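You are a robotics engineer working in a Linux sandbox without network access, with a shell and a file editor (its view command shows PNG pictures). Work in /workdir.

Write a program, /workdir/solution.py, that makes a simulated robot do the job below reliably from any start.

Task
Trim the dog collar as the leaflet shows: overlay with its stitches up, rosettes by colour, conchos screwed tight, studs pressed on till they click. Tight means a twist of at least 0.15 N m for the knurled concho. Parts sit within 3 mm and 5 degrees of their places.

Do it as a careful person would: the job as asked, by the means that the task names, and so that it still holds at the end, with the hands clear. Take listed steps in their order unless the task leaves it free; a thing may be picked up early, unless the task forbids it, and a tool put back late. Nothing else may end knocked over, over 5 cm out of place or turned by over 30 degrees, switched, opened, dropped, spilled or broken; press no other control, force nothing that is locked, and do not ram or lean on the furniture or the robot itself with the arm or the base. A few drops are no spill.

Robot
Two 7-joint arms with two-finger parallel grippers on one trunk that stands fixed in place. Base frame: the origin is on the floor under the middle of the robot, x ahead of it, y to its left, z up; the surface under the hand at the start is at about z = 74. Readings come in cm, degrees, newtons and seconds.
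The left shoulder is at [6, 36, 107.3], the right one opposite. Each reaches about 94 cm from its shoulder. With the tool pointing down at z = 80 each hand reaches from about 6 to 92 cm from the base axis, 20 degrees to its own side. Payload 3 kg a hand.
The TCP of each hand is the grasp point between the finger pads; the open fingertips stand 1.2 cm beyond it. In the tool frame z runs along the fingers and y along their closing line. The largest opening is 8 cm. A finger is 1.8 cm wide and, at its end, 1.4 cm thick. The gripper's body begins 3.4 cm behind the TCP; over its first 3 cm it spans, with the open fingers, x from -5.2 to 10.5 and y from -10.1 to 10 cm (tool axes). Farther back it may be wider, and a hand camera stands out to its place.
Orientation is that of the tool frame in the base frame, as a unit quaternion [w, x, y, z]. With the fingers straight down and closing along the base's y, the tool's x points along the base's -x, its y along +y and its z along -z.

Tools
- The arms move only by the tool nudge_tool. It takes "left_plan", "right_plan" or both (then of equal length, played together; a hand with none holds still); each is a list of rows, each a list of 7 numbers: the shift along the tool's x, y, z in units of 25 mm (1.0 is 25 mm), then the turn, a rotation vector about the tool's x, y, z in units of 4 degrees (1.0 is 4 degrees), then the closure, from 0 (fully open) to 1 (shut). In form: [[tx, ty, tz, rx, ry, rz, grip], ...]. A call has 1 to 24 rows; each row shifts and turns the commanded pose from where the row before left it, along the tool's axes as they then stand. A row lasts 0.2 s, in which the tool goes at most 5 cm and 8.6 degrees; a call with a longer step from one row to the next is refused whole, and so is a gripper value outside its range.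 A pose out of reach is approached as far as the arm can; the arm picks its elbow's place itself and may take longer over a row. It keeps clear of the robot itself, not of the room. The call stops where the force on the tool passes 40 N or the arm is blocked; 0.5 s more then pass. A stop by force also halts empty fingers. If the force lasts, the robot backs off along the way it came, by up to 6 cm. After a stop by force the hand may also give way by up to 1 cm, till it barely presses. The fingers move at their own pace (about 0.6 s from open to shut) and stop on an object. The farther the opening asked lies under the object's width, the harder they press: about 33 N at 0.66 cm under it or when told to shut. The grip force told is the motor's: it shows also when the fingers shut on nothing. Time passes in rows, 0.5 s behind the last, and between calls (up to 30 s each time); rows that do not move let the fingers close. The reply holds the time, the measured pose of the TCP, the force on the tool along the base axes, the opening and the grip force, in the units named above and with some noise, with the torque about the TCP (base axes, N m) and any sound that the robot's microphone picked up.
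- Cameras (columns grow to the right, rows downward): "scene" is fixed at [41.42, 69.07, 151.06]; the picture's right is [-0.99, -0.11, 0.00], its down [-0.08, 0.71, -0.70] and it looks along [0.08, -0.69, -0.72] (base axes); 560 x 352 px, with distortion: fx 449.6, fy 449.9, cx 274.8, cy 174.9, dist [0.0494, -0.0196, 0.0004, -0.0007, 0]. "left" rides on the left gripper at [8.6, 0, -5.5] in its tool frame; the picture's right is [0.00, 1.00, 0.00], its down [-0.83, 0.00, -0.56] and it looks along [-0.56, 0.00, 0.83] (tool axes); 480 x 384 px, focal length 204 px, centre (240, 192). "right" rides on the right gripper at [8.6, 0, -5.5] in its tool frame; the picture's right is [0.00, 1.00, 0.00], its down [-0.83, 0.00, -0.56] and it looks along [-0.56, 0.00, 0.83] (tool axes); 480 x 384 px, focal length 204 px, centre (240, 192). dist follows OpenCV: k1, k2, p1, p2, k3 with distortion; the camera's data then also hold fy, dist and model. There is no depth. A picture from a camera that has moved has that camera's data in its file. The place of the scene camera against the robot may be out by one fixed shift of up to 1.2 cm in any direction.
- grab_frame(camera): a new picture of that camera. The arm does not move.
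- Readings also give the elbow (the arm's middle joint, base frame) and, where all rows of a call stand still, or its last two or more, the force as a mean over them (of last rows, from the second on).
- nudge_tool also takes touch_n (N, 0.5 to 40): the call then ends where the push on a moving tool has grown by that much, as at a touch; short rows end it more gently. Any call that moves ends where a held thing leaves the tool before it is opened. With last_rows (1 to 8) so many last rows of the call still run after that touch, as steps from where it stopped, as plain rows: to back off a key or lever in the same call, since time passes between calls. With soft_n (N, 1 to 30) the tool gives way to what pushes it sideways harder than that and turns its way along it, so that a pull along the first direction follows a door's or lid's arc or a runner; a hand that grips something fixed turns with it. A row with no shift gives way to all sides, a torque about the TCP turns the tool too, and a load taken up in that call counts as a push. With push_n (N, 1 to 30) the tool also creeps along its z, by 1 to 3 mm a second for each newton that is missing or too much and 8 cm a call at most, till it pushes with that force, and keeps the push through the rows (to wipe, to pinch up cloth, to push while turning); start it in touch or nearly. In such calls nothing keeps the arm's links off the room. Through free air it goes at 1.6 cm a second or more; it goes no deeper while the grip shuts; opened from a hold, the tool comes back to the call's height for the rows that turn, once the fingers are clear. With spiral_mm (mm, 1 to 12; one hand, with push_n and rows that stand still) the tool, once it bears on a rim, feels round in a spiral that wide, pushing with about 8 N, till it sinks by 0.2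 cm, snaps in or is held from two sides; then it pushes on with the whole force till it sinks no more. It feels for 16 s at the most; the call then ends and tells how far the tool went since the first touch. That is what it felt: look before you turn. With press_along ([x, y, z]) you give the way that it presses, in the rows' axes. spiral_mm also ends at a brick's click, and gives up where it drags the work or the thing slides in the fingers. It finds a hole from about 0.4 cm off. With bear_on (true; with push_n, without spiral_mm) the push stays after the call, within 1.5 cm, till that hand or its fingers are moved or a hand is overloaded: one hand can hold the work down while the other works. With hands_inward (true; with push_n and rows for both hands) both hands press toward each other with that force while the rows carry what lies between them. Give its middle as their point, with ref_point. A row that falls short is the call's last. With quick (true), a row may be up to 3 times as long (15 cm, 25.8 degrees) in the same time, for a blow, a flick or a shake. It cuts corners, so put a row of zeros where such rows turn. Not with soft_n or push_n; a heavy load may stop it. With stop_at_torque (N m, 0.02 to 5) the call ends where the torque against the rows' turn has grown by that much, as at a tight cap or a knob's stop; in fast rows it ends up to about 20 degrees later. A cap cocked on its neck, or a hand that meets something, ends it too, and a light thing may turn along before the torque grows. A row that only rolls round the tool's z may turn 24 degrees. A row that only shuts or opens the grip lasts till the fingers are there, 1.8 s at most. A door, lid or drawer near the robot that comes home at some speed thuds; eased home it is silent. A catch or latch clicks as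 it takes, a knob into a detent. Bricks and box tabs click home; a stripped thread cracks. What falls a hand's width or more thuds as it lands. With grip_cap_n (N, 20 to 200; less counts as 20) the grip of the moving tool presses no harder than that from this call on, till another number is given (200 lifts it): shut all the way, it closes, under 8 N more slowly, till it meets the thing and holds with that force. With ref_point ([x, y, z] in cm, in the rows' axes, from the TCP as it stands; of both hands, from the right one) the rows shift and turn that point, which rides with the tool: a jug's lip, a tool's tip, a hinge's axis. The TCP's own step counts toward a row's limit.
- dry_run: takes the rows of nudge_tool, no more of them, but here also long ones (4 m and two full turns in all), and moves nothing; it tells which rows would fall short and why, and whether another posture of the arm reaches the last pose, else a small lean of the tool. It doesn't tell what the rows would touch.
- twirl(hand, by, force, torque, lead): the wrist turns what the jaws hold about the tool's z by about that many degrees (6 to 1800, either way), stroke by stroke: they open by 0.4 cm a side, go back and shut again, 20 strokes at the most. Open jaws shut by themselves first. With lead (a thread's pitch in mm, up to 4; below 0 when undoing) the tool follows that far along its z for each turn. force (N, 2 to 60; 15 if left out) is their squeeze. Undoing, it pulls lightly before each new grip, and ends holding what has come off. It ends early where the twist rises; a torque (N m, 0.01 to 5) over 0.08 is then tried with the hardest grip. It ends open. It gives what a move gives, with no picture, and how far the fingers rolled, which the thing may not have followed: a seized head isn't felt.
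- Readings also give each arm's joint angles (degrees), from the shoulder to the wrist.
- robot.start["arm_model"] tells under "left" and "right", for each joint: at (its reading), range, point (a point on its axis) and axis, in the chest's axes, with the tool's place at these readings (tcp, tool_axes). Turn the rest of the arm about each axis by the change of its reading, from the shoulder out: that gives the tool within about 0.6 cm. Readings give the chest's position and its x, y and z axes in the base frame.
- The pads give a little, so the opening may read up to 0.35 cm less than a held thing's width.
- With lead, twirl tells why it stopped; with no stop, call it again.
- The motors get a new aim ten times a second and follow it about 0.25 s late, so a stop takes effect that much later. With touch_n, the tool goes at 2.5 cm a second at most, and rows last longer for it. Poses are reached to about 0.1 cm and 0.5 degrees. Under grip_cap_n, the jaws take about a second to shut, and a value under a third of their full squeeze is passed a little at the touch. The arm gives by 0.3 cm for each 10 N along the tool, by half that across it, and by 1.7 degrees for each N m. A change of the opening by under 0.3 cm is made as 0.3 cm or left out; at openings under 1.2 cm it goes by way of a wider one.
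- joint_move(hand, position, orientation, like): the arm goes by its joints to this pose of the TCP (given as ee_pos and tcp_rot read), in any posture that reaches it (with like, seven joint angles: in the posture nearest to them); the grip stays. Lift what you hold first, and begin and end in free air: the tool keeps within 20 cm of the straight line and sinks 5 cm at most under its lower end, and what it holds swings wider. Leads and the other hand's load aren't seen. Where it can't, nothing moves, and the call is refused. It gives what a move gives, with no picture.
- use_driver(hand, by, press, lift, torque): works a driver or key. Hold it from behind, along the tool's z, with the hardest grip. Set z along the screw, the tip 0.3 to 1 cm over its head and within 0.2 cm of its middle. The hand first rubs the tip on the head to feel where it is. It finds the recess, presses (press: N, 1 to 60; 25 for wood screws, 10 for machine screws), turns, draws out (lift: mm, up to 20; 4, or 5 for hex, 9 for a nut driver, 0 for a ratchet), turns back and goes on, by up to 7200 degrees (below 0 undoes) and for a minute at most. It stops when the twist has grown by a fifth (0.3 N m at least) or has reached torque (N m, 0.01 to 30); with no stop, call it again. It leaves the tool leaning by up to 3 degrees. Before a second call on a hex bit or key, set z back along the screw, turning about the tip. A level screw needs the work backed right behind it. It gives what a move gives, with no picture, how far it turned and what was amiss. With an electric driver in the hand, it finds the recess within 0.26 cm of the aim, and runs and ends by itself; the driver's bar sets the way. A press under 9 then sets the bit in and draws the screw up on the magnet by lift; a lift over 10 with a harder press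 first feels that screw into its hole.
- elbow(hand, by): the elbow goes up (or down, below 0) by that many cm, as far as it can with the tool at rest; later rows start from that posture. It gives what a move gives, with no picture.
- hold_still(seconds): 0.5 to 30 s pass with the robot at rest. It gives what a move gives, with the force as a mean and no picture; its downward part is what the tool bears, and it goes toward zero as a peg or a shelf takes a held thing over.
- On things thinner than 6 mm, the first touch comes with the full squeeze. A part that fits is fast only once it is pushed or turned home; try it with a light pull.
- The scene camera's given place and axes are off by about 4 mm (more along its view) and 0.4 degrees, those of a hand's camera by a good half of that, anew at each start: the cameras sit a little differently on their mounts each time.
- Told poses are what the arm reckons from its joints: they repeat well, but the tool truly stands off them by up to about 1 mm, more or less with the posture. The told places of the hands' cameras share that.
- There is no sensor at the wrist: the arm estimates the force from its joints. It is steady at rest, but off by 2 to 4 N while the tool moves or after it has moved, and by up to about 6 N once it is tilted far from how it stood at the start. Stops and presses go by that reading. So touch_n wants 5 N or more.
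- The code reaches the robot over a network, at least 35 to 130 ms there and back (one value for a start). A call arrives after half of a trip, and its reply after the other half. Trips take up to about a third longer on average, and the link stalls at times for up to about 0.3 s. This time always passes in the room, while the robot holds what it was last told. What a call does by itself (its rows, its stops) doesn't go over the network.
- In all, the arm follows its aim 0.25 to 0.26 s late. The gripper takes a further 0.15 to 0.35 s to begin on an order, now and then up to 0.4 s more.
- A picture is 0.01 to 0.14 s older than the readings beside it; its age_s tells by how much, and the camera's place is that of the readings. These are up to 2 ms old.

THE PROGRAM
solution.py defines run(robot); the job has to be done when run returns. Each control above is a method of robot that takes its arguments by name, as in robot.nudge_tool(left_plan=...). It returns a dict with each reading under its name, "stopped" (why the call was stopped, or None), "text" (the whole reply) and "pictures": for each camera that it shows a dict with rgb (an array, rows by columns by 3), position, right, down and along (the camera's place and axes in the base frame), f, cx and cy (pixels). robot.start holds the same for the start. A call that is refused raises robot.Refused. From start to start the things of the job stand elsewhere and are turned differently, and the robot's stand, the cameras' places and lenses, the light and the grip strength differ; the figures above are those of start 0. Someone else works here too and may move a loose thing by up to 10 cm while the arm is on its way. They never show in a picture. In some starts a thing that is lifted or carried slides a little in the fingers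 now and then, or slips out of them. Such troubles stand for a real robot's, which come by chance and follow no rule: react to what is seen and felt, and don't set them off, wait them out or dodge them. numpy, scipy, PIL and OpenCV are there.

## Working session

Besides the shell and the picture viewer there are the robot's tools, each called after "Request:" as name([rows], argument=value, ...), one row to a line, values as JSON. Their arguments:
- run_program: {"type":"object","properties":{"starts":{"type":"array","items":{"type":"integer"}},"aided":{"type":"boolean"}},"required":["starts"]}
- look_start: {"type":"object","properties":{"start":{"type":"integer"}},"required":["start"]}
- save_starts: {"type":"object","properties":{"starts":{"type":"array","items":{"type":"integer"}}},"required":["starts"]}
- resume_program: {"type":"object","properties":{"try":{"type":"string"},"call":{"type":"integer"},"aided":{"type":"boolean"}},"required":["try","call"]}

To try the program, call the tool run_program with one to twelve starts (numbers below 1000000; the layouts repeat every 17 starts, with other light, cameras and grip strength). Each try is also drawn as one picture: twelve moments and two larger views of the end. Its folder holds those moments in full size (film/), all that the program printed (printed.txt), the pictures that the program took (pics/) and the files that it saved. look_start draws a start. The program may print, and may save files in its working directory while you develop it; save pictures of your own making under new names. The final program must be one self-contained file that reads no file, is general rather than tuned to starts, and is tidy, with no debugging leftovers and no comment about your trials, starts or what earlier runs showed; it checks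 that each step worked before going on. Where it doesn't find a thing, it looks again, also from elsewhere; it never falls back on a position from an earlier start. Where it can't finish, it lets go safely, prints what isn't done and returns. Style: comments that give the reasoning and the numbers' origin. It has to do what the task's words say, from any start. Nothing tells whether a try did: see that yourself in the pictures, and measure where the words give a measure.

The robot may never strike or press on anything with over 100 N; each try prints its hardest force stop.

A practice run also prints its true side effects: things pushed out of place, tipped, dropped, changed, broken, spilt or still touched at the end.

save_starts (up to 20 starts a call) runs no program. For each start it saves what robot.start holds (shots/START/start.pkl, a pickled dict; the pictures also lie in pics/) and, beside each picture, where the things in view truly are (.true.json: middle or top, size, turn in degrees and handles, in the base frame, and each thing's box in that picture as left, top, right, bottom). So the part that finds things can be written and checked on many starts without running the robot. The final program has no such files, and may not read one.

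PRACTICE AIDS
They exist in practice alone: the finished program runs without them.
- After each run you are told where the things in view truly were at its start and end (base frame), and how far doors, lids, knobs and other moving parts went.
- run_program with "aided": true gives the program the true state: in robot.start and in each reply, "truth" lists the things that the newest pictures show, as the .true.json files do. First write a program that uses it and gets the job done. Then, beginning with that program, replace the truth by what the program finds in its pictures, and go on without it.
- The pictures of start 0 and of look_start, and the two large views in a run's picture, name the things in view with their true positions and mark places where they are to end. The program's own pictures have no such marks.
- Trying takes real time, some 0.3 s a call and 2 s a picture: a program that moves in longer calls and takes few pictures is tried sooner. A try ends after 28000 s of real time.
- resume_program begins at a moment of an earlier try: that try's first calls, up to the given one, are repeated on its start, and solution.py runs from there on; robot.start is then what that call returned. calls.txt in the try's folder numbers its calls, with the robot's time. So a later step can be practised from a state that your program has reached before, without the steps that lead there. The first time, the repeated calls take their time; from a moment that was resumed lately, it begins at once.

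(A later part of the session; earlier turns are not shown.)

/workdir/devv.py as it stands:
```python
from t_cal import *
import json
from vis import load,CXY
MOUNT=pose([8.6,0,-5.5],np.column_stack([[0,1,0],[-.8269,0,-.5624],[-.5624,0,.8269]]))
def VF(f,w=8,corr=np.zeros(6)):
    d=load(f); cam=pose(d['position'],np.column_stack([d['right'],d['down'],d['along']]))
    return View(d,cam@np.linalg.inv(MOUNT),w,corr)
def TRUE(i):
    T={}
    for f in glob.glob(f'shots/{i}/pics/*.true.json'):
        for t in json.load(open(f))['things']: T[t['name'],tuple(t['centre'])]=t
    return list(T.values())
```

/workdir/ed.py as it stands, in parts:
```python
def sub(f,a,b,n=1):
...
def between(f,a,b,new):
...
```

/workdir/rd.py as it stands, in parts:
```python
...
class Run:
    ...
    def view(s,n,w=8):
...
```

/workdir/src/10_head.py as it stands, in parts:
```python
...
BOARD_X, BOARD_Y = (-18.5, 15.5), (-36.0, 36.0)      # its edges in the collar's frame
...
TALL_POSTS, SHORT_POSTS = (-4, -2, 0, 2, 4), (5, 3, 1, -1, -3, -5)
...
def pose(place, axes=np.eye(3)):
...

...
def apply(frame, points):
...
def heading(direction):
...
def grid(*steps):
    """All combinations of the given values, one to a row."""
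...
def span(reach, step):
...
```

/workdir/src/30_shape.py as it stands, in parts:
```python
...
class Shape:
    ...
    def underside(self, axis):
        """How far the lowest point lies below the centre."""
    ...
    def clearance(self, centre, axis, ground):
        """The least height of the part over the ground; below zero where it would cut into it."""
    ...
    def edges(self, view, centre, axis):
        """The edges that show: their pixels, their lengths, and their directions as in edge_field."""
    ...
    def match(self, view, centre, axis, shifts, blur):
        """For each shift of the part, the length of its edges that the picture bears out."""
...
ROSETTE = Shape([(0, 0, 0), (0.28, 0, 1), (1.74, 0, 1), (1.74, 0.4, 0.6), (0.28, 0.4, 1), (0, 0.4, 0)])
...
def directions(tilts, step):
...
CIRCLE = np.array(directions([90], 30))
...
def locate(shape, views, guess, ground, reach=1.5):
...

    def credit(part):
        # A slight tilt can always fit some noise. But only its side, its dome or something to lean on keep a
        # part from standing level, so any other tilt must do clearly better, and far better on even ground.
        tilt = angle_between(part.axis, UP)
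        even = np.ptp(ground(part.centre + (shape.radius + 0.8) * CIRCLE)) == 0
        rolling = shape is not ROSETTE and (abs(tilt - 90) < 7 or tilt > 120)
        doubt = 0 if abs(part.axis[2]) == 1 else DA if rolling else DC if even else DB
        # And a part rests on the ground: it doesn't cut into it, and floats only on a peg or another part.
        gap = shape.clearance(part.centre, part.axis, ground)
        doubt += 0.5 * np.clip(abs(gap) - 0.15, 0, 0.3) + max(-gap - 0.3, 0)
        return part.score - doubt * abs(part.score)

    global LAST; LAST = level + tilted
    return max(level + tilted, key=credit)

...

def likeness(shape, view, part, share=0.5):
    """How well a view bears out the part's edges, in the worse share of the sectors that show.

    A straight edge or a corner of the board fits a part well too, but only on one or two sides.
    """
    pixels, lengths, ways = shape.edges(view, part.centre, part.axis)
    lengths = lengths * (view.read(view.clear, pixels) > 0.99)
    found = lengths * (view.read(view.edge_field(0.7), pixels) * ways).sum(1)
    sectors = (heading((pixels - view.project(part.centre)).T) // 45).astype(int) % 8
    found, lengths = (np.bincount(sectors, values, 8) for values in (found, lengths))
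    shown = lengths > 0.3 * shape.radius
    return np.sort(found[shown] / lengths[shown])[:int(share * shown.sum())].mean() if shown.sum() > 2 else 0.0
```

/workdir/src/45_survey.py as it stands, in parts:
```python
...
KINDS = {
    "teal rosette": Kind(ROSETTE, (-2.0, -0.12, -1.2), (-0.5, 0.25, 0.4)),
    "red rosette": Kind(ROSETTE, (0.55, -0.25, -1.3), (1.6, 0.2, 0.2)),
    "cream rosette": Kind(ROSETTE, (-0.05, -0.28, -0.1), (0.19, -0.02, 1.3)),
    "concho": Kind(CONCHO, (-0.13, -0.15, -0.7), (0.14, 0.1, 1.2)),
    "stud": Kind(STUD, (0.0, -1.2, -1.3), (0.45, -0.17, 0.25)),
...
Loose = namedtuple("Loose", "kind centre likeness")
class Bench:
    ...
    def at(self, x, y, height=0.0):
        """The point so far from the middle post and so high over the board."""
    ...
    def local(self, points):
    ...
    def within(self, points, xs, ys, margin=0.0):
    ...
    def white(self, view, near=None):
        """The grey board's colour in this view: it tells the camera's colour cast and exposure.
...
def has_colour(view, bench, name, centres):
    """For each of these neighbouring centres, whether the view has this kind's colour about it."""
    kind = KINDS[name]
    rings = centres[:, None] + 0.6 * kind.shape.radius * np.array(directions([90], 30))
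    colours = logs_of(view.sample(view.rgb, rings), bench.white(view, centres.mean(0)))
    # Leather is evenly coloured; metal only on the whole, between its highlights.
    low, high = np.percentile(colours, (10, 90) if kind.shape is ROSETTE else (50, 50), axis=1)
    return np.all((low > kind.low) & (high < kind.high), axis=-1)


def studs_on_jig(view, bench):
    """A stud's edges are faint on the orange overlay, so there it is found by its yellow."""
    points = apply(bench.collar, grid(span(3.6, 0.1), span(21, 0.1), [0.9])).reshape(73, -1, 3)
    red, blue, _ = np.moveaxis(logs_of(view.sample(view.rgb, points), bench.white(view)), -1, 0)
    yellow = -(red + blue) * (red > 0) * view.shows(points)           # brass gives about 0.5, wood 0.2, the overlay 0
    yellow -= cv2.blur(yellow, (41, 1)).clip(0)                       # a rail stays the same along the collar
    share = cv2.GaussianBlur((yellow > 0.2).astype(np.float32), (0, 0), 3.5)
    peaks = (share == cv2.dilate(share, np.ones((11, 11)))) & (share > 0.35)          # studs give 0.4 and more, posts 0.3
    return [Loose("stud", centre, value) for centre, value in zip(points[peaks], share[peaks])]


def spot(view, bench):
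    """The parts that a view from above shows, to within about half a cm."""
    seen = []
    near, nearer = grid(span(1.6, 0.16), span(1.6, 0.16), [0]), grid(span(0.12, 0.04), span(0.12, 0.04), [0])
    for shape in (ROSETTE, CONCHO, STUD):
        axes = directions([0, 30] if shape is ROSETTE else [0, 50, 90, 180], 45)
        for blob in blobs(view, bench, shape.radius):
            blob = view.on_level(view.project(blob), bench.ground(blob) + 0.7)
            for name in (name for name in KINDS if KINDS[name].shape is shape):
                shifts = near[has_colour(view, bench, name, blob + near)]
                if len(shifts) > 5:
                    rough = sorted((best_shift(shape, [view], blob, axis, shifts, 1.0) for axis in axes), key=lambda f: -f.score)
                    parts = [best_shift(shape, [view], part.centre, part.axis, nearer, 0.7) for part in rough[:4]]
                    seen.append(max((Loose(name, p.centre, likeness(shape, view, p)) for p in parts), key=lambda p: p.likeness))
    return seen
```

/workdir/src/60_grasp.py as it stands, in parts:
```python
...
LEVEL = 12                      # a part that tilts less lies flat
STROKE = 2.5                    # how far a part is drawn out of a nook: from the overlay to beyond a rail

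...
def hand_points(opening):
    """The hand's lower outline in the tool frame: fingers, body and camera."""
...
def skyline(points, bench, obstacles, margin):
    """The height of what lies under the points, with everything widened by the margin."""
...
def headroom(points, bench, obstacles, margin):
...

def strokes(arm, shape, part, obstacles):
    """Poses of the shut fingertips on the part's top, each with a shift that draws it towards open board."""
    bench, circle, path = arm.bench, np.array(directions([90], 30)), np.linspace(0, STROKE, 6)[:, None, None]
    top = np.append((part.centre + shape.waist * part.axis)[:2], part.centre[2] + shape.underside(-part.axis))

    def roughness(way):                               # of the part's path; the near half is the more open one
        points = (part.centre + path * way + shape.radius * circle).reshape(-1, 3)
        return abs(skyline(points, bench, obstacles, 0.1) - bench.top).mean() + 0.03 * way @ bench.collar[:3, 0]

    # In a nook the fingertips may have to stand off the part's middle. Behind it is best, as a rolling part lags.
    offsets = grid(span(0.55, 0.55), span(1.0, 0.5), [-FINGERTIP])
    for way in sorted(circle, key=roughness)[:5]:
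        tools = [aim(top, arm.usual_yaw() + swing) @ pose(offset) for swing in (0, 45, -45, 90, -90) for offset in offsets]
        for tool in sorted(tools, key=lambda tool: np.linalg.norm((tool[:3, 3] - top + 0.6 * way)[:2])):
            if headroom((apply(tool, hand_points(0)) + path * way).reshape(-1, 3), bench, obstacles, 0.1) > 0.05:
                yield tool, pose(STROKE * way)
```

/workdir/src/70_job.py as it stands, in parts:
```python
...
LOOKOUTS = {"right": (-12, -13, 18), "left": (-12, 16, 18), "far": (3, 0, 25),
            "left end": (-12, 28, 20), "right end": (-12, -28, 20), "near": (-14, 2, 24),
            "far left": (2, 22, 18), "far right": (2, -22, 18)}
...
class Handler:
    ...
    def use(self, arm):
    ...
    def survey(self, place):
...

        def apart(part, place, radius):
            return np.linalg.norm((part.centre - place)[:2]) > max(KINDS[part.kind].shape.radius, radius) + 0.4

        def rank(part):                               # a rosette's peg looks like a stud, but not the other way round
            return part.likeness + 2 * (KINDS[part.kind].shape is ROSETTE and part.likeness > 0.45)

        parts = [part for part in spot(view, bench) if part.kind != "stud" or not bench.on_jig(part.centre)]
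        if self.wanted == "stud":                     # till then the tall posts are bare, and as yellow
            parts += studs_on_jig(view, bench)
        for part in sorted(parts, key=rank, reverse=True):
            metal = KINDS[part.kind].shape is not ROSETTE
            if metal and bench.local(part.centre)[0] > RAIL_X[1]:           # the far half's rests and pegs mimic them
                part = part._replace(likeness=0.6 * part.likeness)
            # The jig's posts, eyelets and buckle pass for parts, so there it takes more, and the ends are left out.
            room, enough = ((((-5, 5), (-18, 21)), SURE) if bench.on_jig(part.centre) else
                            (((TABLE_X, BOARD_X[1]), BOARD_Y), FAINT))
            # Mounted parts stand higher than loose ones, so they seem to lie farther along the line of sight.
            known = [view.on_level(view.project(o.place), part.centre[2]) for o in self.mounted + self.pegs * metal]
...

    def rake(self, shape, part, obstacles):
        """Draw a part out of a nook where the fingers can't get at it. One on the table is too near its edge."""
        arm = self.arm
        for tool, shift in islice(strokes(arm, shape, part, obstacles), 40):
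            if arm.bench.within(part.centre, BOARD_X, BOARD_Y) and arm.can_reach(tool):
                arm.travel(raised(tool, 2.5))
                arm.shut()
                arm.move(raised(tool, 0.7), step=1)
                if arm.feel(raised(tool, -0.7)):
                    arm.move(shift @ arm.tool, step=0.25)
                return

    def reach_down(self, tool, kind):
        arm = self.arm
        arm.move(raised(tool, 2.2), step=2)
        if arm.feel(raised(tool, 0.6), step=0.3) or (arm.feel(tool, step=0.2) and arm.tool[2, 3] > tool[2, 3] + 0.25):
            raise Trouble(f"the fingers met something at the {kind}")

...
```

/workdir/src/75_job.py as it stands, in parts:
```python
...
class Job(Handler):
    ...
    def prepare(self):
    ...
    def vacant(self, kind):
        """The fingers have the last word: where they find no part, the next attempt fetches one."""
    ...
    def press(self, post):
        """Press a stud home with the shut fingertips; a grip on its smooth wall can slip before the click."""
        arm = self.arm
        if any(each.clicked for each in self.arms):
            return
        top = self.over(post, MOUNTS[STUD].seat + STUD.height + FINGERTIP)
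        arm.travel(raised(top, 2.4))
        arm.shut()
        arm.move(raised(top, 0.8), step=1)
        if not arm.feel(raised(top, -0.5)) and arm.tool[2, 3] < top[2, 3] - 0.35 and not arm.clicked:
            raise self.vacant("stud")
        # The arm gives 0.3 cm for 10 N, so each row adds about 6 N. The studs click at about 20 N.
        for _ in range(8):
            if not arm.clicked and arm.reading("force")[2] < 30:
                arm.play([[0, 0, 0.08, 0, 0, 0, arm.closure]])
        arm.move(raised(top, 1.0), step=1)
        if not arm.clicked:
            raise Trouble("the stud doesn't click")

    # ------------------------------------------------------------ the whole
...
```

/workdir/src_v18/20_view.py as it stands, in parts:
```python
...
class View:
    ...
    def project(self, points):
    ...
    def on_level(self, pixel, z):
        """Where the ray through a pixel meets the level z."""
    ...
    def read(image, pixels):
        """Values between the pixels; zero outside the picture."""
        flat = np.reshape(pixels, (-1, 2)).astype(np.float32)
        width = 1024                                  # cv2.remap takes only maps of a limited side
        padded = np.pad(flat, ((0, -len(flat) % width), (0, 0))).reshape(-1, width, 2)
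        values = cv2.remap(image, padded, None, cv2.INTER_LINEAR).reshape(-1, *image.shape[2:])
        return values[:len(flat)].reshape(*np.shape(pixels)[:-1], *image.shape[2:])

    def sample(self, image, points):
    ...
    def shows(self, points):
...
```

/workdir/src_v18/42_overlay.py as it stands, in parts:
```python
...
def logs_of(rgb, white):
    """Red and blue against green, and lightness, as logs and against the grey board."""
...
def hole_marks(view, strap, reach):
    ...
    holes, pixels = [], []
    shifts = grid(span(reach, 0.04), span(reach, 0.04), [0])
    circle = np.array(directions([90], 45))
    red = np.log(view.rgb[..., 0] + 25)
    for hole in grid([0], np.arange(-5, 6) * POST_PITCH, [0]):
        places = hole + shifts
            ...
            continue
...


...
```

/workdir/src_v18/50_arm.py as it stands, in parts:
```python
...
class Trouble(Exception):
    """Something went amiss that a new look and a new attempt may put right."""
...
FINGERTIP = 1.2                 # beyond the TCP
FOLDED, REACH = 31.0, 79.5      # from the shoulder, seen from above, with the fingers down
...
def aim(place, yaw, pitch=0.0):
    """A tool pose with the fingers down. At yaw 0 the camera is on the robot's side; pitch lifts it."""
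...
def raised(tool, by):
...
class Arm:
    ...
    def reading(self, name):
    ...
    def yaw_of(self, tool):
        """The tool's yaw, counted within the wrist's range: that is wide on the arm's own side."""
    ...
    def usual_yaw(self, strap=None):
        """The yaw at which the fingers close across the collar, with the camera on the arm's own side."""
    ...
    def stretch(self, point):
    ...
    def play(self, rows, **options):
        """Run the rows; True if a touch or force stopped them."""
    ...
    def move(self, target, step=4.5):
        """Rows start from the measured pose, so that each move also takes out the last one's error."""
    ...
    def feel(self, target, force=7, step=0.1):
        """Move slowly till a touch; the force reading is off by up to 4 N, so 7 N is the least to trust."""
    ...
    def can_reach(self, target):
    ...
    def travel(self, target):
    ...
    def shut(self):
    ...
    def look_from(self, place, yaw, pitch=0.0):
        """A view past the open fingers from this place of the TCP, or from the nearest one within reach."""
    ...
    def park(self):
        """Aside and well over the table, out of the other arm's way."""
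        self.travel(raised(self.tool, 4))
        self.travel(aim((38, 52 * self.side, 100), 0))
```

View /workdir/view/a.png

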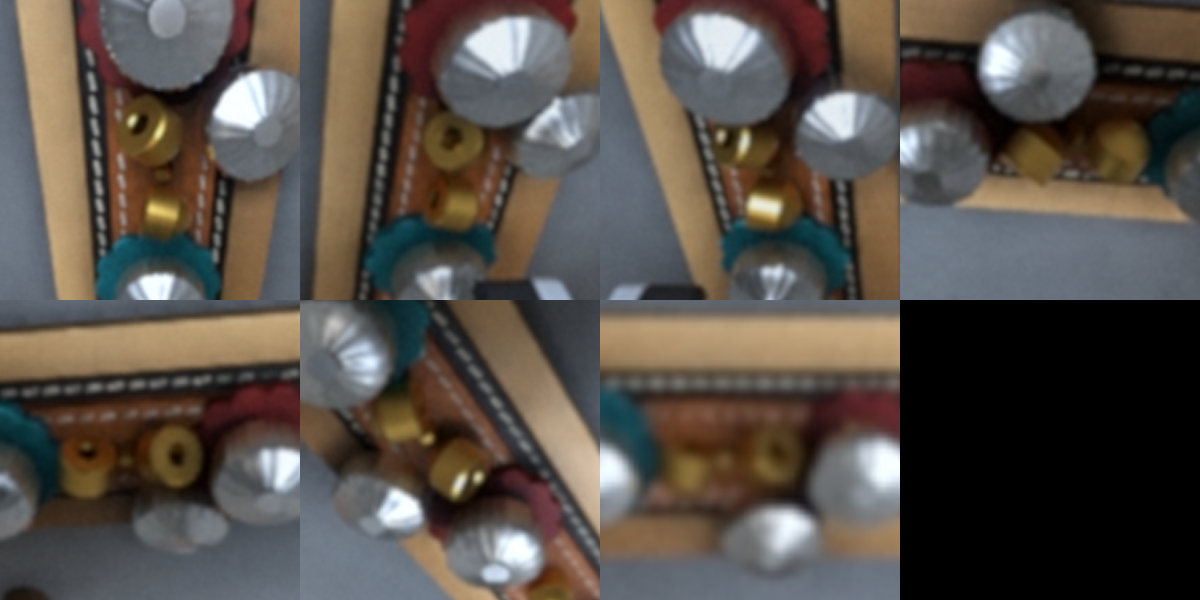

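```bash
cd /workdir && python3 - <<'E'
from ed import *
sub('src/20_view.py',"reshape(*np.shape(pixels)[:-1], *image.shape[2:])","reshape(np.shape(pixels)[:-1] + image.shape[2:])")
between('src/30_shape.py','    def credit(part):','def likeness(','''    def credit(part):
        # A slight tilt can always fit some noise. But a part that leans on nothing stands level or lies on
        # its side, so any other tilt must do clearly better.
        rise = abs(part.axis[2])
        doubt = 0 if rise == 1 else 0.05 if rise < 0.12 and shape is not ROSETTE else 0.15
        # And a part rests on the ground: it doesn't cut into it, and floats only on a peg or another part.
        gap = shape.clearance(part.centre, part.axis, ground)
        doubt += 0.5 * np.clip(abs(gap) - 0.15, 0, 0.3) + max(-gap - 0.3, 0)
        return part.score - doubt * abs(part.score)

    return max(level + tilted, key=credit)


''')
E
cat ed.py; sed -n '/def credit/,/def likeness/p' src/30_shape.py; python3 t_j.py | cut -c1-250
```

```text
def sub(f,a,b,n=1):
    s=open(f).read(); assert a in s,(f,a); open(f,'w').write(s.replace(a,b,n))
def between(f,a,b,new):
    s=open(f).read(); i=s.index(a); j=s.index(b,i) if b else len(s); open(f,'w').write(s[:i]+new+s[j:])
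    def credit(part):
        # A slight tilt can always fit some noise. But a part that leans on nothing stands level or lies on
        # its side, so any other tilt must do clearly better.
        rise = abs(part.axis[2])
        doubt = 0 if rise == 1 else 0.05 if rise < 0.12 and shape is not ROSETTE else 0.15
        # And a part rests on the ground: it doesn't cut into it, and floats only on a peg or another part.
        gap = shape.clearance(part.centre, part.axis, ground)
        doubt += 0.5 * np.clip(abs(gap) - 0.15, 0, 0.3) + max(-gap - 0.3, 0)
        return part.score - doubt * abs(part.score)

    return max(level + tilted, key=credit)


def likeness(shape, view, part, share=0.5):
019_start24 805 blobs [[0.2, -6.1], [1.2, -8.2]] [('con', [0.0, -6.3], 0.41), ('con', [0.2, -6.5], 0.25), ('stu', [-0.1, -7.9], 0.06), ('stu', [1.5, -9.6], 0.14), ('stu', [1.6, -9.5], 0.09)] true lik 0.05
019_start24 808 blobs [[-0.5, -11.4], [0.9, -7.1]] [('con', [-0.8, -10.8], 0.14), ('con', [0.5, -7.1], 0.24), ('stu', [0.8, -10.1], 0.18), ('stu', [2.1, -5.7], 0.17), ('stu', [1.1, -9.8], 0.17)] true lik 0.10
019_start24 811 blobs [[-0.9, -7.8], [0.6, -6.0], [1.5, -8.1]] [('cre', [0.4, -6.0], 0.15), ('con', [-0.1, -6.3], 0.24), ('con', [0.4, -6.0], 0.31), ('con', [0.7, -6.5], 0.09), ('stu', [0.1, -7.8], 0.08), ('stu', [0.5, -7.8], 0.13), ('stu', [1.5, -9.
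019_start24 814 blobs [[-0.1, -6.3], [0.3, -8.0]] [('con', [0.0, -6.5], 1.01), ('con', [-0.0, -6.5], 1.01), ('stu', [-1.0, -8.5], 0.07), ('stu', [1.3, -10.4], 0.23), ('stu', [1.3, -10.4], 0.23)] true lik 0.00
019_start24 817 blobs [] [] true lik 0.06
019_start24 820 blobs [[-0.9, -7.4], [0.2, -9.7], [0.4, -5.4], [0.7, -12.0], [1.2, -7.1]] [('cre', [0.3, -11.9], 0.16), ('con', [0.2, -11.9], 0.36), ('con', [0.4, -5.6], 0.2), ('con', [0.3, -11.9], 0.36), ('con', [2.4, -8.1], 0.22), ('stu', [1.5, -9.
019_start24 823 blobs [[-0.6, -11.3], [0.6, -6.5]] [('cre', [0.8, -6.2], 0.21), ('con', [0.2, -6.4], 0.28), ('stu', [2.0, -10.9], 0.09), ('stu', [2.0, -4.7], 0.04), ('stu', [0.9, -8.7], 0.0)] true lik 0.04
019_start24 826 hidden
019_start24 829 blobs [[0.5, -8.2]] [('con', [2.0, -8.3], 0.23), ('stu', [-0.8, -10.8], 0.09), ('stu', [-1.4, -9.0], 0.02), ('stu', [-1.1, -9.1], -0.06), ('stu', [2.1, -4.5], 0.1), ('stu', [1.2, -10.1], 0.23), ('stu', [2.3, -11.3], 0.15)] true lik 0.
019_start25 948 blobs [[-0.7, -8.2], [0.7, -12.3], [1.0, -8.3]] [('con', [0.1, -6.5], 0.39), ('con', [0.2, -6.4], 0.69), ('con', [-0.0, -6.6], 0.36), ('stu', [1.3, -10.9], 0.21), ('stu', [2.4, -7.5], 0.23), ('stu', [2.3, -12.4], 0.08), ('stu', [2.5, 
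019_start25 951 blobs [[-0.9, -11.1], [0.9, -7.2]] [('con', [0.3, -6.9], 0.4), ('stu', [0.2, -6.7], 0.35)] true lik 0.19
019_start25 954 blobs [[-0.7, -8.1], [0.8, -13.0], [1.1, -6.4], [1.7, -10.5]] [('con', [0.2, -12.8], 0.53), ('con', [0.2, -12.8], 0.53), ('con', [0.5, -6.2], 0.44), ('con', [0.4, -12.1], 0.18), ('stu', [-0.3, -6.5], 0.37), ('stu', [0.9, -10.8], 0.1),
019_start25 957 blobs [[0.1, -6.3], [0.5, -7.9]] [('con', [0.0, -6.6], 1.03), ('con', [0.0, -6.6], 1.03), ('stu', [1.7, -5.7], 0.04), ('stu', [2.4, -11.4], 0.23), ('stu', [1.3, -8.2], 0.19)] true lik 0.15
019_start25 960 blobs [] [] true lik -0.10
019_start25 963 blobs [[-0.2, -8.7], [0.8, -9.8], [0.9, -5.7], [1.0, -12.4], [1.0, -11.0], [2.1, -9.4]] [('con', [0.5, -12.0], 0.31), ('con', [0.2, -6.1], 0.39), ('con', [0.8, -11.9], 0.34), ('con', [0.8, -11.9], 0.34), ('con', [2.3, -9.3], 0.33), ('
019_start25 966 blobs [[-0.6, -11.0], [0.8, -7.1], [1.3, -8.6]] [('con', [-0.3, -12.3], 0.33), ('con', [0.2, -6.6], 0.3), ('con', [0.4, -6.6], 0.31), ('con', [0.5, -6.7], 0.3), ('stu', [-1.5, -8.5], 0.11), ('stu', [2.3, -11.9], 0.16), ('stu', [1.4, -
019_start25 969 hidden
019_start25 972 blobs [[0.3, -8.7], [0.7, -12.2], [1.9, -10.3]] [('con', [0.2, -12.5], 0.67), ('con', [1.8, -9.1], 0.16), ('con', [0.1, -6.1], 0.47), ('con', [0.1, -12.5], 0.66), ('con', [2.3, -9.2], 0.27), ('stu', [-1.6, -8.6], 0.11), ('stu', [-1.6,
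019_start25 977 blobs [[-0.9, -7.7], [0.1, -12.5], [0.4, -8.7], [0.7, -5.8], [1.8, -10.4]] [('con', [0.1, -12.6], 0.51), ('con', [-0.0, -6.4], 0.24), ('con', [0.1, -12.6], 0.51), ('con', [1.7, -9.6], 0.15), ('con', [0.1, -6.2], 0.29), ('con', [0.4, -
```

View /workdir/view/a.png

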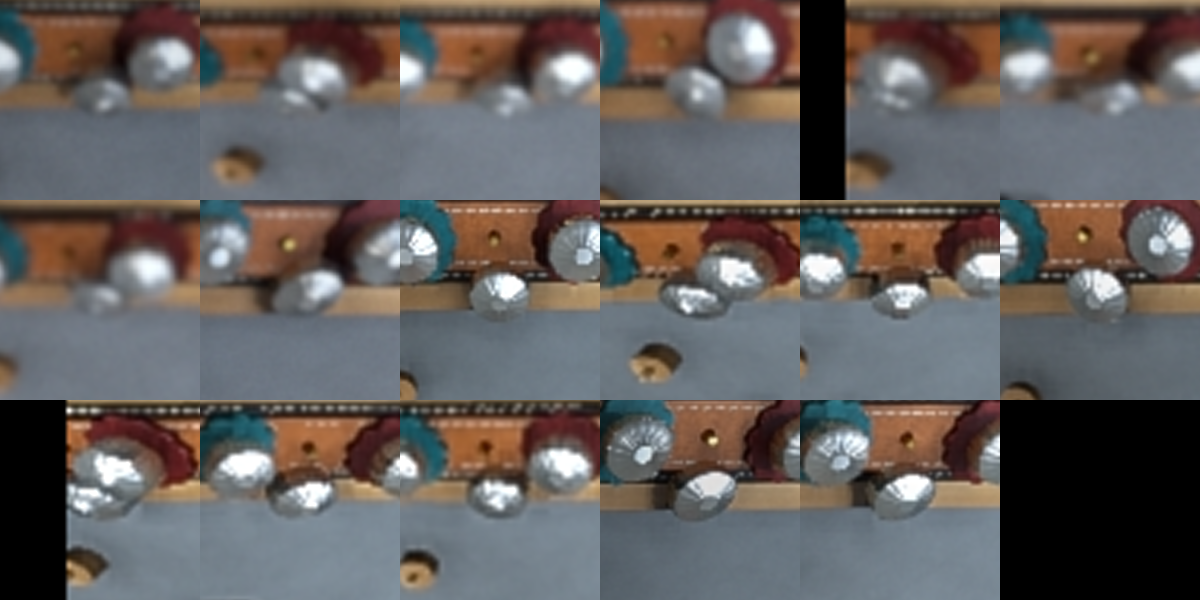

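```bash
cd /workdir && cat t_u.py; python3 - <<'E'
from ed import *
between('src/45_survey.py','def studs_on_jig','def spot(','''def metal_on_jig(view, bench, kind):
    """On the jig a part's wall mirrors its ground and its edges are faint, so there it is found by its colour."""
    points = apply(bench.collar, grid(span(3.6, 0.1), span(21, 0.1), [0.9])).reshape(73, -1, 3)
    red, blue, light = np.moveaxis(logs_of(view.sample(view.rgb, points), bench.white(view)), -1, 0)
    yellow = -(red + blue) * (red > 0)                                # brass gives about 0.5, wood 0.2, the overlay 0
    grey = 1.0 * ((abs(red) < 0.15) & (abs(blue) < 0.15) & (light > -0.6))            # the collar is far darker
    tint = (yellow if kind == "stud" else grey) * view.shows(points)
    tint -= cv2.blur(tint, (41, 1)).clip(0)                           # rails and board stay the same along the collar
    share = cv2.GaussianBlur((tint > 0.2).astype(np.float32), (0, 0), 5.3 * KINDS[kind].shape.radius)
    peaks = (share == cv2.dilate(share, np.ones((11, 11)))) & (share > 0.35)          # parts give 0.4 and more, posts 0.3
    return [Loose(kind, centre, value) for centre, value in zip(points[peaks], share[peaks])]


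''')
E
```

```text
from rd import *
import os,sys
from multiprocessing import Pool
def surveys(R):
    mounted=set()
    for l in R.log:
        m=re.match(r'#(\d+) \S+ \S+ [lr] sat (-?\d) ',l)
        if m and 'None' not in l: mounted.add(int(m[2]))
        m=re.match(r'#(\d+) \S+ \S+ [lr] loose',l)
        if m: yield int(m[1]),set(mounted)
def one(a):
    r,n,M=a; R=Run(r); v=R.view(n); b=v.bench
    return [(r,n,p.likeness,b.local(p.centre),min([np.hypot(b.local(p.centre)[0],b.local(p.centre)[1]-3.2*k) for k in M if k%2]+[99]),unit(p.centre-v.eye)[2]) for p in studs_on_jig(v,b)]
if __name__=='__main__':
    A=[]
    for d in sorted(glob.glob('runs/01[6-8]*')):
        r=d[5:]
        try: R=Run(r)
        except Exception: continue
        if len(R.cal)==2: A+=[(r,n,M) for n,M in surveys(R) if {4,-4,2,-2,0}<=M and n>max([int(l.split()[0][1:]) for l in R.log if ' inspect concho' in l]+[0])]
    with Pool(2) as P: X=sum(P.map(one,A),[])
    print(len(A),'views')
    S=[x for x in X if x[4]<0.9]; print('mounted',len(S),np.percentile([x[2] for x in S],[1,5,25,50,90]).round(2),'dist',np.percentile([x[4] for x in S],[50,90,99]).round(2))
    from collections import defaultdict
    G=defaultdict(list)
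    for x in X:
        if x[4]>=0.9 and x[2]>0.2:
            k=round(x[3][1]/3.2); post=abs(k)<=5 and abs(x[3][1]-3.2*k)<0.6 and abs(x[3][0])<0.6
            G['tall post' if post and k%2==0 else (x[0],'post',k) if post else 'y>21' if x[3][1]>21 else 'y<-19' if x[3][1]<-19 else (x[0],round(x[3][0]),round(x[3][1]))].append(x[2])
    for k,v in G.items(): print(k,len(v),np.percentile(v,[0,50,90,100]).round(2))
```

```bash
cd /workdir && cat > t_u2.py <<'E'
from rd import *
from multiprocessing import Pool
from collections import defaultdict
def surveys(R):
    ins=[int(l.split()[0][1:]) for l in R.log if ' inspect concho' in l]; st=[int(l.split()[0][1:]) for l in R.log if ' inspect stud' in l]
    if not ins: return
    for l in R.log:
        m=re.match(r'#(\d+) \S+ \S+ [lr] loose',l)
        if m and ins[0]<int(m[1])<(st+[1e9])[0]: yield int(m[1])
def one(a):
    r,n=a; R=Run(r); v=R.view(n); b=v.bench; out=[]
    for p in metal_on_jig(v,b,'concho'):
        d=min(np.linalg.norm((v.on_level(v.project(b.at(0,3.2*k,h)),p.centre[2])-p.centre)[:2]) for k in TALL_POSTS for h in (1.0,1.9))
        out.append((r,n,p.likeness,b.local(p.centre),d))
    return out
if __name__=='__main__':
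    A=[]
    for d in sorted(glob.glob('runs/01[5-9]*')):
        r=d[5:]
        try: R=Run(r)
        except Exception: continue
        if len(R.cal)==2: A+=[(r,n) for n in list(surveys(R))[:40]]
    with Pool(2) as P: X=sum(P.map(one,A),[])
    print(len(A),'views',Counter(a[0] for a in A))
    S=[x for x in X if x[4]<1.56]; print('mounted',len(S),np.percentile([x[2] for x in S],[1,5,25,50,90]).round(2),'dist',np.percentile([x[4] for x in S],[50,90,99]).round(2))
    G=defaultdict(list)
    for x in X:
        if x[4]>=1.56: G[(x[0],round(x[3][0]/2)*2,round(x[3][1]/2)*2)].append(x[2])
    for k,v in G.items(): print(k,len(v),np.percentile(v,[0,50,100]).round(2))
E
python3 t_u2.py | cut -c1-400
```

```text
129 views Counter({'019_start24': 40, '019_start25': 40, '019_start29': 21, '017_start41': 10, '018_start43': 5, '016_start102': 2, '016_start12': 2, '017_start35': 2, '018_start35': 2, '018_start44': 2, '016_start5': 1, '017_start38': 1, '017_start50': 1})
mounted 447 [0.58 0.69 0.82 0.85 0.9 ] dist [0.35 0.8  1.18]
('016_start102', -4, 20) 1 [0.37 0.37 0.37]
('016_start102', 2, 20) 1 [0.55 0.55 0.55]
('016_start102', 4, -6) 1 [0.61 0.61 0.61]
('016_start102', 4, 2) 1 [0.66 0.66 0.66]
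('016_start102', -4, 18) 1 [0.52 0.52 0.52]
('016_start102', 0, 18) 1 [0.76 0.76 0.76]
('016_start12', -4, 20) 1 [0.6 0.6 0.6]
('016_start12', 2, 20) 2 [0.5  0.53 0.55]
('016_start12', 4, 20) 1 [0.8 0.8 0.8]
('016_start12', 4, -20) 1 [0.57 0.57 0.57]
('016_start12', 4, -12) 1 [0.58 0.58 0.58]
('016_start12', 4, 12) 1 [0.59 0.59 0.59]
('016_start12', -4, -6) 1 [0.36 0.36 0.36]
('016_start12', -2, 20) 1 [0.47 0.47 0.47]
('016_start12', 0, 18) 1 [0.7 0.7 0.7]
('016_start12', 4, -10) 1 [0.42 0.42 0.42]
('016_start5', -4, 20) 1 [0.47 0.47 0.47]
('016_start5', 2, 20) 1 [0.48 0.48 0.48]
('016_start5', 4, -14) 1 [0.63 0.63 0.63]
('016_start5', 4, 4) 1 [0.46 0.46 0.46]
('016_start5', 4, 10) 1 [0.44 0.44 0.44]
('017_start35', -4, 18) 1 [0.85 0.85 0.85]
('017_start35', 2, 18) 1 [0.6 0.6 0.6]
('017_start35', -4, 20) 1 [0.63 0.63 0.63]
('017_start35', 2, 20) 1 [0.57 0.57 0.57]
('017_start35', 4, -18) 1 [0.61 0.61 0.61]
('017_start38', -4, 20) 1 [0.5 0.5 0.5]
('017_start38', 2, 20) 1 [0.58 0.58 0.58]
('017_start38', 4, -8) 1 [0.61 0.61 0.61]
('017_start38', 4, 0) 1 [0.66 0.66 0.66]
('017_start41', -4, 20) 3 [0.53 0.57 0.63]
('017_start41', 2, 20) 2 [0.53 0.56 0.58]
('017_start41', 4, -20) 3 [0.62 0.78 0.82]
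('017_start41', -4, 18) 1 [0.7 0.7 0.7]
('017_start41', 2, 18) 4 [0.54 0.57 0.6 ]
('017_start41', -2, -14) 2 [0.55 0.57 0.59]
('017_start41', -2, 20) 2 [0.53 0.54 0.55]
('017_start41', 2, 14) 3 [0.54 0.57 0.57]
('017_start41', 2, 6) 3 [0.54 0.56 0.57]
('017_start41', 2, 10) 3 [0.54 0.57 0.57]
('017_start41', 4, -18) 4 [0.62 0.63 0.65]
('017_start41', 4, -12) 3 [0.61 0.64 0.64]
('017_start41', 4, -10) 3 [0.63 0.63 0.64]
('017_start41', -2, -16) 3 [0.51 0.51 0.59]
('017_start41', 0, -20) 3 [0.54 0.57 0.6 ]
('017_start41', 4, -16) 1 [0.62 0.62 0.62]
('017_start50', -4, 20) 1 [0.66 0.66 0.66]
('017_start50', 2, 20) 1 [0.61 0.61 0.61]
('018_start35', -4, 18) 2 [0.63 0.64 0.65]
('018_start35', -2, -4) 1 [0.86 0.86 0.86]
('018_start35', 2, 18) 2 [0.55 0.57 0.6 ]
('018_start43', -2, 8) 1 [0.39 0.39 0.39]
('018_start43', 0, 18) 2 [0.79 0.8  0.82]
('018_start43', 4, -18) 1 [0.45 0.45 0.45]
('018_start43', -4, 18) 1 [0.59 0.59 0.59]
('018_start43', -2, 20) 1 [0.36 0.36 0.36]
('018_start43', 4, -16) 1 [0.5 0.5 0.5]
('018_start43', -4, 20) 3 [0.56 0.59 0.62]
('018_start43', 0, 20) 1 [0.38 0.38 0.38]
('018_start43', 2, 20) 3 [0.53 0.58 0.58]
('018_start43', 4, -12) 1 [0.63 0.63 0.63]
('018_start44', -4, 20) 2 [0.57 0.61 0.64]
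('018_start44', 2, 20) 2 [0.52 0.56 0.59]
('019_start24', -4, 18) 3 [0.62 0.77 0.78]
('019_start24', 0, 18) 7 [0.67 0.69 0.76]
('019_start24', 0, 22) 1 [0.39 0.39 0.39]
('019_start24', 2, -8) 26 [0.38 0.7  0.81]
('019_start24', -4, 20) 14 [0.46 0.65 0.79]
('019_start24', 2, -10) 1 [0.5 0.5 0.5]
('019_start24', 2, 20) 17 [0.55 0.6  0.73]
('019_start24', -4, 0) 1 [0.93 0.93 0.93]
('019_start24', -2, 20) 10 [0.44 0.51 0.56]
('019_start24', 2, 18) 8 [0.52 0.59 0.67]
('019_start24', -4, 22) 4 [0.76 0.78 0.79]
('019_start24', 4, -10) 3 [0.63 0.63 0.63]
('019_start24', 4, 10) 3 [0.62 0.62 0.62]
('019_start24', 4, -6) 3 [0.51 0.51 0.52]
('019_start24', 4, 6) 3 [0.55 0.55 0.55]
('019_start24', 4, 8) 3 [0.57 0.57 0.57]
('019_start24', 4, -12) 1 [0.62 0.62 0.62]
('019_start24', -2, 22) 1 [0.5 0.5 0.5]
('019_start24', 0, 20) 1 [0.73 0.73 0.73]
('019_start24', 4, -18) 1 [0.55 0.55 0.55]
('019_start24', 4, -14) 1 [0.57 0.57 0.57]
('019_start24', -2, 18) 1 [0.7 0.7 0.7]
('019_start24', 2, 22) 1 [0.67 0.67 0.67]
('019_start25', -4, 18) 8 [0.51 0.66 0.69]
('019_start25', 0, 18) 13 [0.55 0.72 0.86]
('019_start25', 0, 22) 3 [0.37 0.39 0.39]
('019_start25', 2, -10) 31 [0.37 0.64 0.79]
('019_start25', -4, 20) 15 [0.5  0.58 0.79]
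('019_start25', 2, 20) 17 [0.51 0.57 0.66]
('019_start25', -2, 18) 6 [0.47 0.49 0.54]
('019_start25', 0, 8) 1 [0.82 0.82 0.82]
('019_start25', 2, 18) 12 [0.49 0.59 0.66]
('019_start25', 4, 20) 3 [0.64 0.64 0.65]
('019_start25', -2, 14) 3 [0.4  0.42 0.47]
('019_start25', 4, -16) 1 [0.59 0.59 0.59]
('019_start25', 4, -10) 4 [0.64 0.64 0.64]
('019_start25', 4, 10) 3 [0.62 0.62 0.63]
('019_start25', -2, 20) 4 [0.5  0.51 0.53]
('019_start25', 4, -6) 2 [0.55 0.55 0.55]
('019_start25', 4, 6) 1 [0.55 0.55 0.55]
('019_start25', 4, 8) 2 [0.57 0.57 0.57]
('019_start25', 4, 4) 1 [0.57 0.57 0.57]
('019_start25', 2, -8) 1 [0.4 0.4 0.4]
('019_start29', -4, 18) 5 [0.56 0.61 0.63]
('019_start29', -2, -4) 1 [0.82 0.82 0.82]
('019_start29', -2, 20) 2 [0.37 0.45 0.53]
('019_start29', 0, 18) 9 [0.47 0.72 0.8 ]
('019_start29', 0, 20) 3 [0.35 0.38 0.43]
('019_start29', -4, 20) 11 [0.46 0.53 0.73]
('019_start29', 2, 20) 11 [0.5  0.53 0.65]
('019_start29', 2, 18) 5 [0.5  0.53 0.59]
('019_start29', -2, 18) 2 [0.49 0.51 0.53]
('019_start29', 4, -12) 1 [0.63 0.63 0.63]
('019_start29', 4, -16) 1 [0.61 0.61 0.61]
('019_start29', 4, -10) 1 [0.63 0.63 0.63]
('019_start29', 4, 12) 1 [0.62 0.62 0.62]
('019_start29', 4, -6) 1 [0.57 0.57 0.57]
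('019_start29', 2, 0) 1 [0.4 0.4 0.4]
('019_start29', 4, 6) 1 [0.55 0.55 0.55]
```

```bash
cd /workdir && python3 - <<'E'
from ed import *
sub('src/45_survey.py','''    peaks = (share == cv2.dilate(share, np.ones((11, 11)))) & (share > 0.35)          # parts give 0.4 and more, posts 0.3
''','''    # Studs give 0.4 and more, posts 0.3. Corners of grey board give up to 0.6, and more at the jig's edges.
    enough = share > 0.35 if kind == "stud" else (share > 0.6) & bench.within(points, (-2.9, 2.9), (-16.5, 16.5))
    peaks = (share == cv2.dilate(share, np.ones((11, 11)))) & enough
''')
sub('src/70_job.py','''        if self.wanted == "stud":                     # till then the tall posts are bare, and as yellow
            parts += studs_on_jig(view, bench)
''','''        if self.wanted in ("concho", "stud"):         # studs only in their turn: bare tall posts are as yellow
            parts += metal_on_jig(view, bench, self.wanted)
''')
between('src/60_grasp.py','def strokes(',None,'''def strokes(arm, shape, part, obstacles):
    """Poses of the shut fingertips, each with a shift that takes the part towards open board.

    They push it from behind where they find room there, and else draw it along by its top.
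    """
    bench, path = arm.bench, np.linspace(0, STROKE, 7)[:, None, None]
    top = np.append((part.centre + shape.waist * part.axis)[:2], part.centre[2] + shape.underside(-part.axis))

    def roughness(way):                               # of the part's path; the near half is the more open one
        points = (part.centre + path * way + shape.radius * CIRCLE).reshape(-1, 3)
        return abs(skyline(points, bench, obstacles, 0.1) - bench.top).mean() + 0.03 * way @ bench.collar[:3, 0]

    def room(tool, way):
        return headroom((apply(tool, hand_points(0)) + path * way).reshape(-1, 3), bench, obstacles, 0.1)

    ways, behind = sorted(CIRCLE, key=roughness)[:5], np.hypot(shape.radius, shape.height / 2) + 0.1
    for way, (quarter, half) in product(ways, ((0, 0.9), (180, 0.9), (90, 1.4), (270, 1.4))):   # half the fingertips
        tool = aim(top - (behind + half) * way, heading(way) + quarter)
        tool = raised(tool, 0.1 - room(tool, way))
        if tool[2, 3] - FINGERTIP < top[2] - shape.height / 3 and abs(arm.yaw_of(tool) - arm.usual_yaw()) < 100:
            yield tool, pose(STROKE * way)
    # In a nook the fingertips may have to stand off the part's middle. Behind it is best, as a rolling part lags.
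    offsets = grid(span(0.55, 0.55), span(1.0, 0.5), [-FINGERTIP])
    for way in ways:
        tools = [aim(top, arm.usual_yaw() + swing) @ pose(offset) for swing in (0, 45, -45, 90, -90) for offset in offsets]
        for tool in sorted(tools, key=lambda tool: np.linalg.norm((tool[:3, 3] - top + 0.6 * way)[:2])):
            if room(tool, way) > 0.05:
                yield raised(tool, -0.6), pose(STROKE * way)


''')
sub('src/60_grasp.py','STROKE = 2.5                    # how far a part is drawn out of a nook','STROKE = 3.0                    # how far a part is moved out of a nook')
between('src/70_job.py','    def rake(','    def reach_down','''    def rake(self, shape, part, obstacles):
        """Move a part out of a nook where the fingers can't get at it. One on the table is too near its edge."""
        arm = self.arm
        for tool, shift in islice(strokes(arm, shape, part, obstacles), 40):
            if arm.bench.within(part.centre, BOARD_X, BOARD_Y) and arm.can_reach(tool):
                arm.travel(raised(tool, 3.2))
                arm.shut()
                arm.move(raised(tool, 1.6), step=1)
                arm.feel(tool, step=0.15)
                arm.feel(shift @ arm.tool, force=12, step=0.25)           # the force tells if the part jams
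                return

''')
sub('src/75_job.py','''        if not arm.feel(raised(top, -0.5)) and arm.tool[2, 3] < top[2, 3] - 0.35 and not arm.clicked:
            raise self.vacant("stud")
        # The arm gives 0.3 cm for 10 N, so each row adds about 6 N. The studs click at about 20 N.
        for _ in range(8):
            if not arm.clicked and arm.reading("force")[2] < 30:
                arm.play([[0, 0, 0.08, 0, 0, 0, arm.closure]])
        arm.move(raised(top, 1.0), step=1)
        if not arm.clicked:
            raise Trouble("the stud doesn't click")
''','''        touched = arm.feel(raised(top, -0.5)) or arm.tool[2, 3] > top[2, 3] - 0.35
        # The arm gives 0.3 cm for 10 N, so each row adds about 6 N. The studs click at about 20 N.
        for _ in range(8):
            if touched and not arm.clicked and arm.reading("force")[2] < 30:
                arm.play([[0, 0, 0.08, 0, 0, 0, arm.closure]])
        arm.move(raised(top, 1.0), step=1)
        if not arm.clicked:
            raise self.vacant("stud")
''')
sub('src/45_survey.py','np.array(directions([90], 30))','CIRCLE')
sub('src/42_overlay.py','''    circle = np.array(directions([90], 45))
''','''    circle = np.array(directions([90], 45))
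''')
sub('src/50_arm.py','aim((38, 52 * self.side, 100), 0)','aim((36, 62 * self.side, 100), 0)')
E
cat > x_look.py <<'E'
def work(job):
    job.prepare()
    for arm in job.arms:
        job.use(arm)
        for name in ('right','left','far','left end','right end','near','far left','far right'):
            p=arm.bench.at(*LOOKOUTS[name])
            if arm.stretch(p) >= REACH+4: print(arm.name,name,'skip'); continue
            try: arm.look_from(p,0); r='ok'
            except Trouble as t: r=str(t)
            print(arm.name,name,p,arm.tool[:3,3],'%.0f'%arm.stretch(p),r,arm.reading('joint angles'),arm.reading('elbow'))
        arm.park(); print('parked',arm.tool[:3,3],arm.reading('joint angles'),arm.reading('elbow'))
E
./build.sh x_look.py
```

```text
(no output)
```

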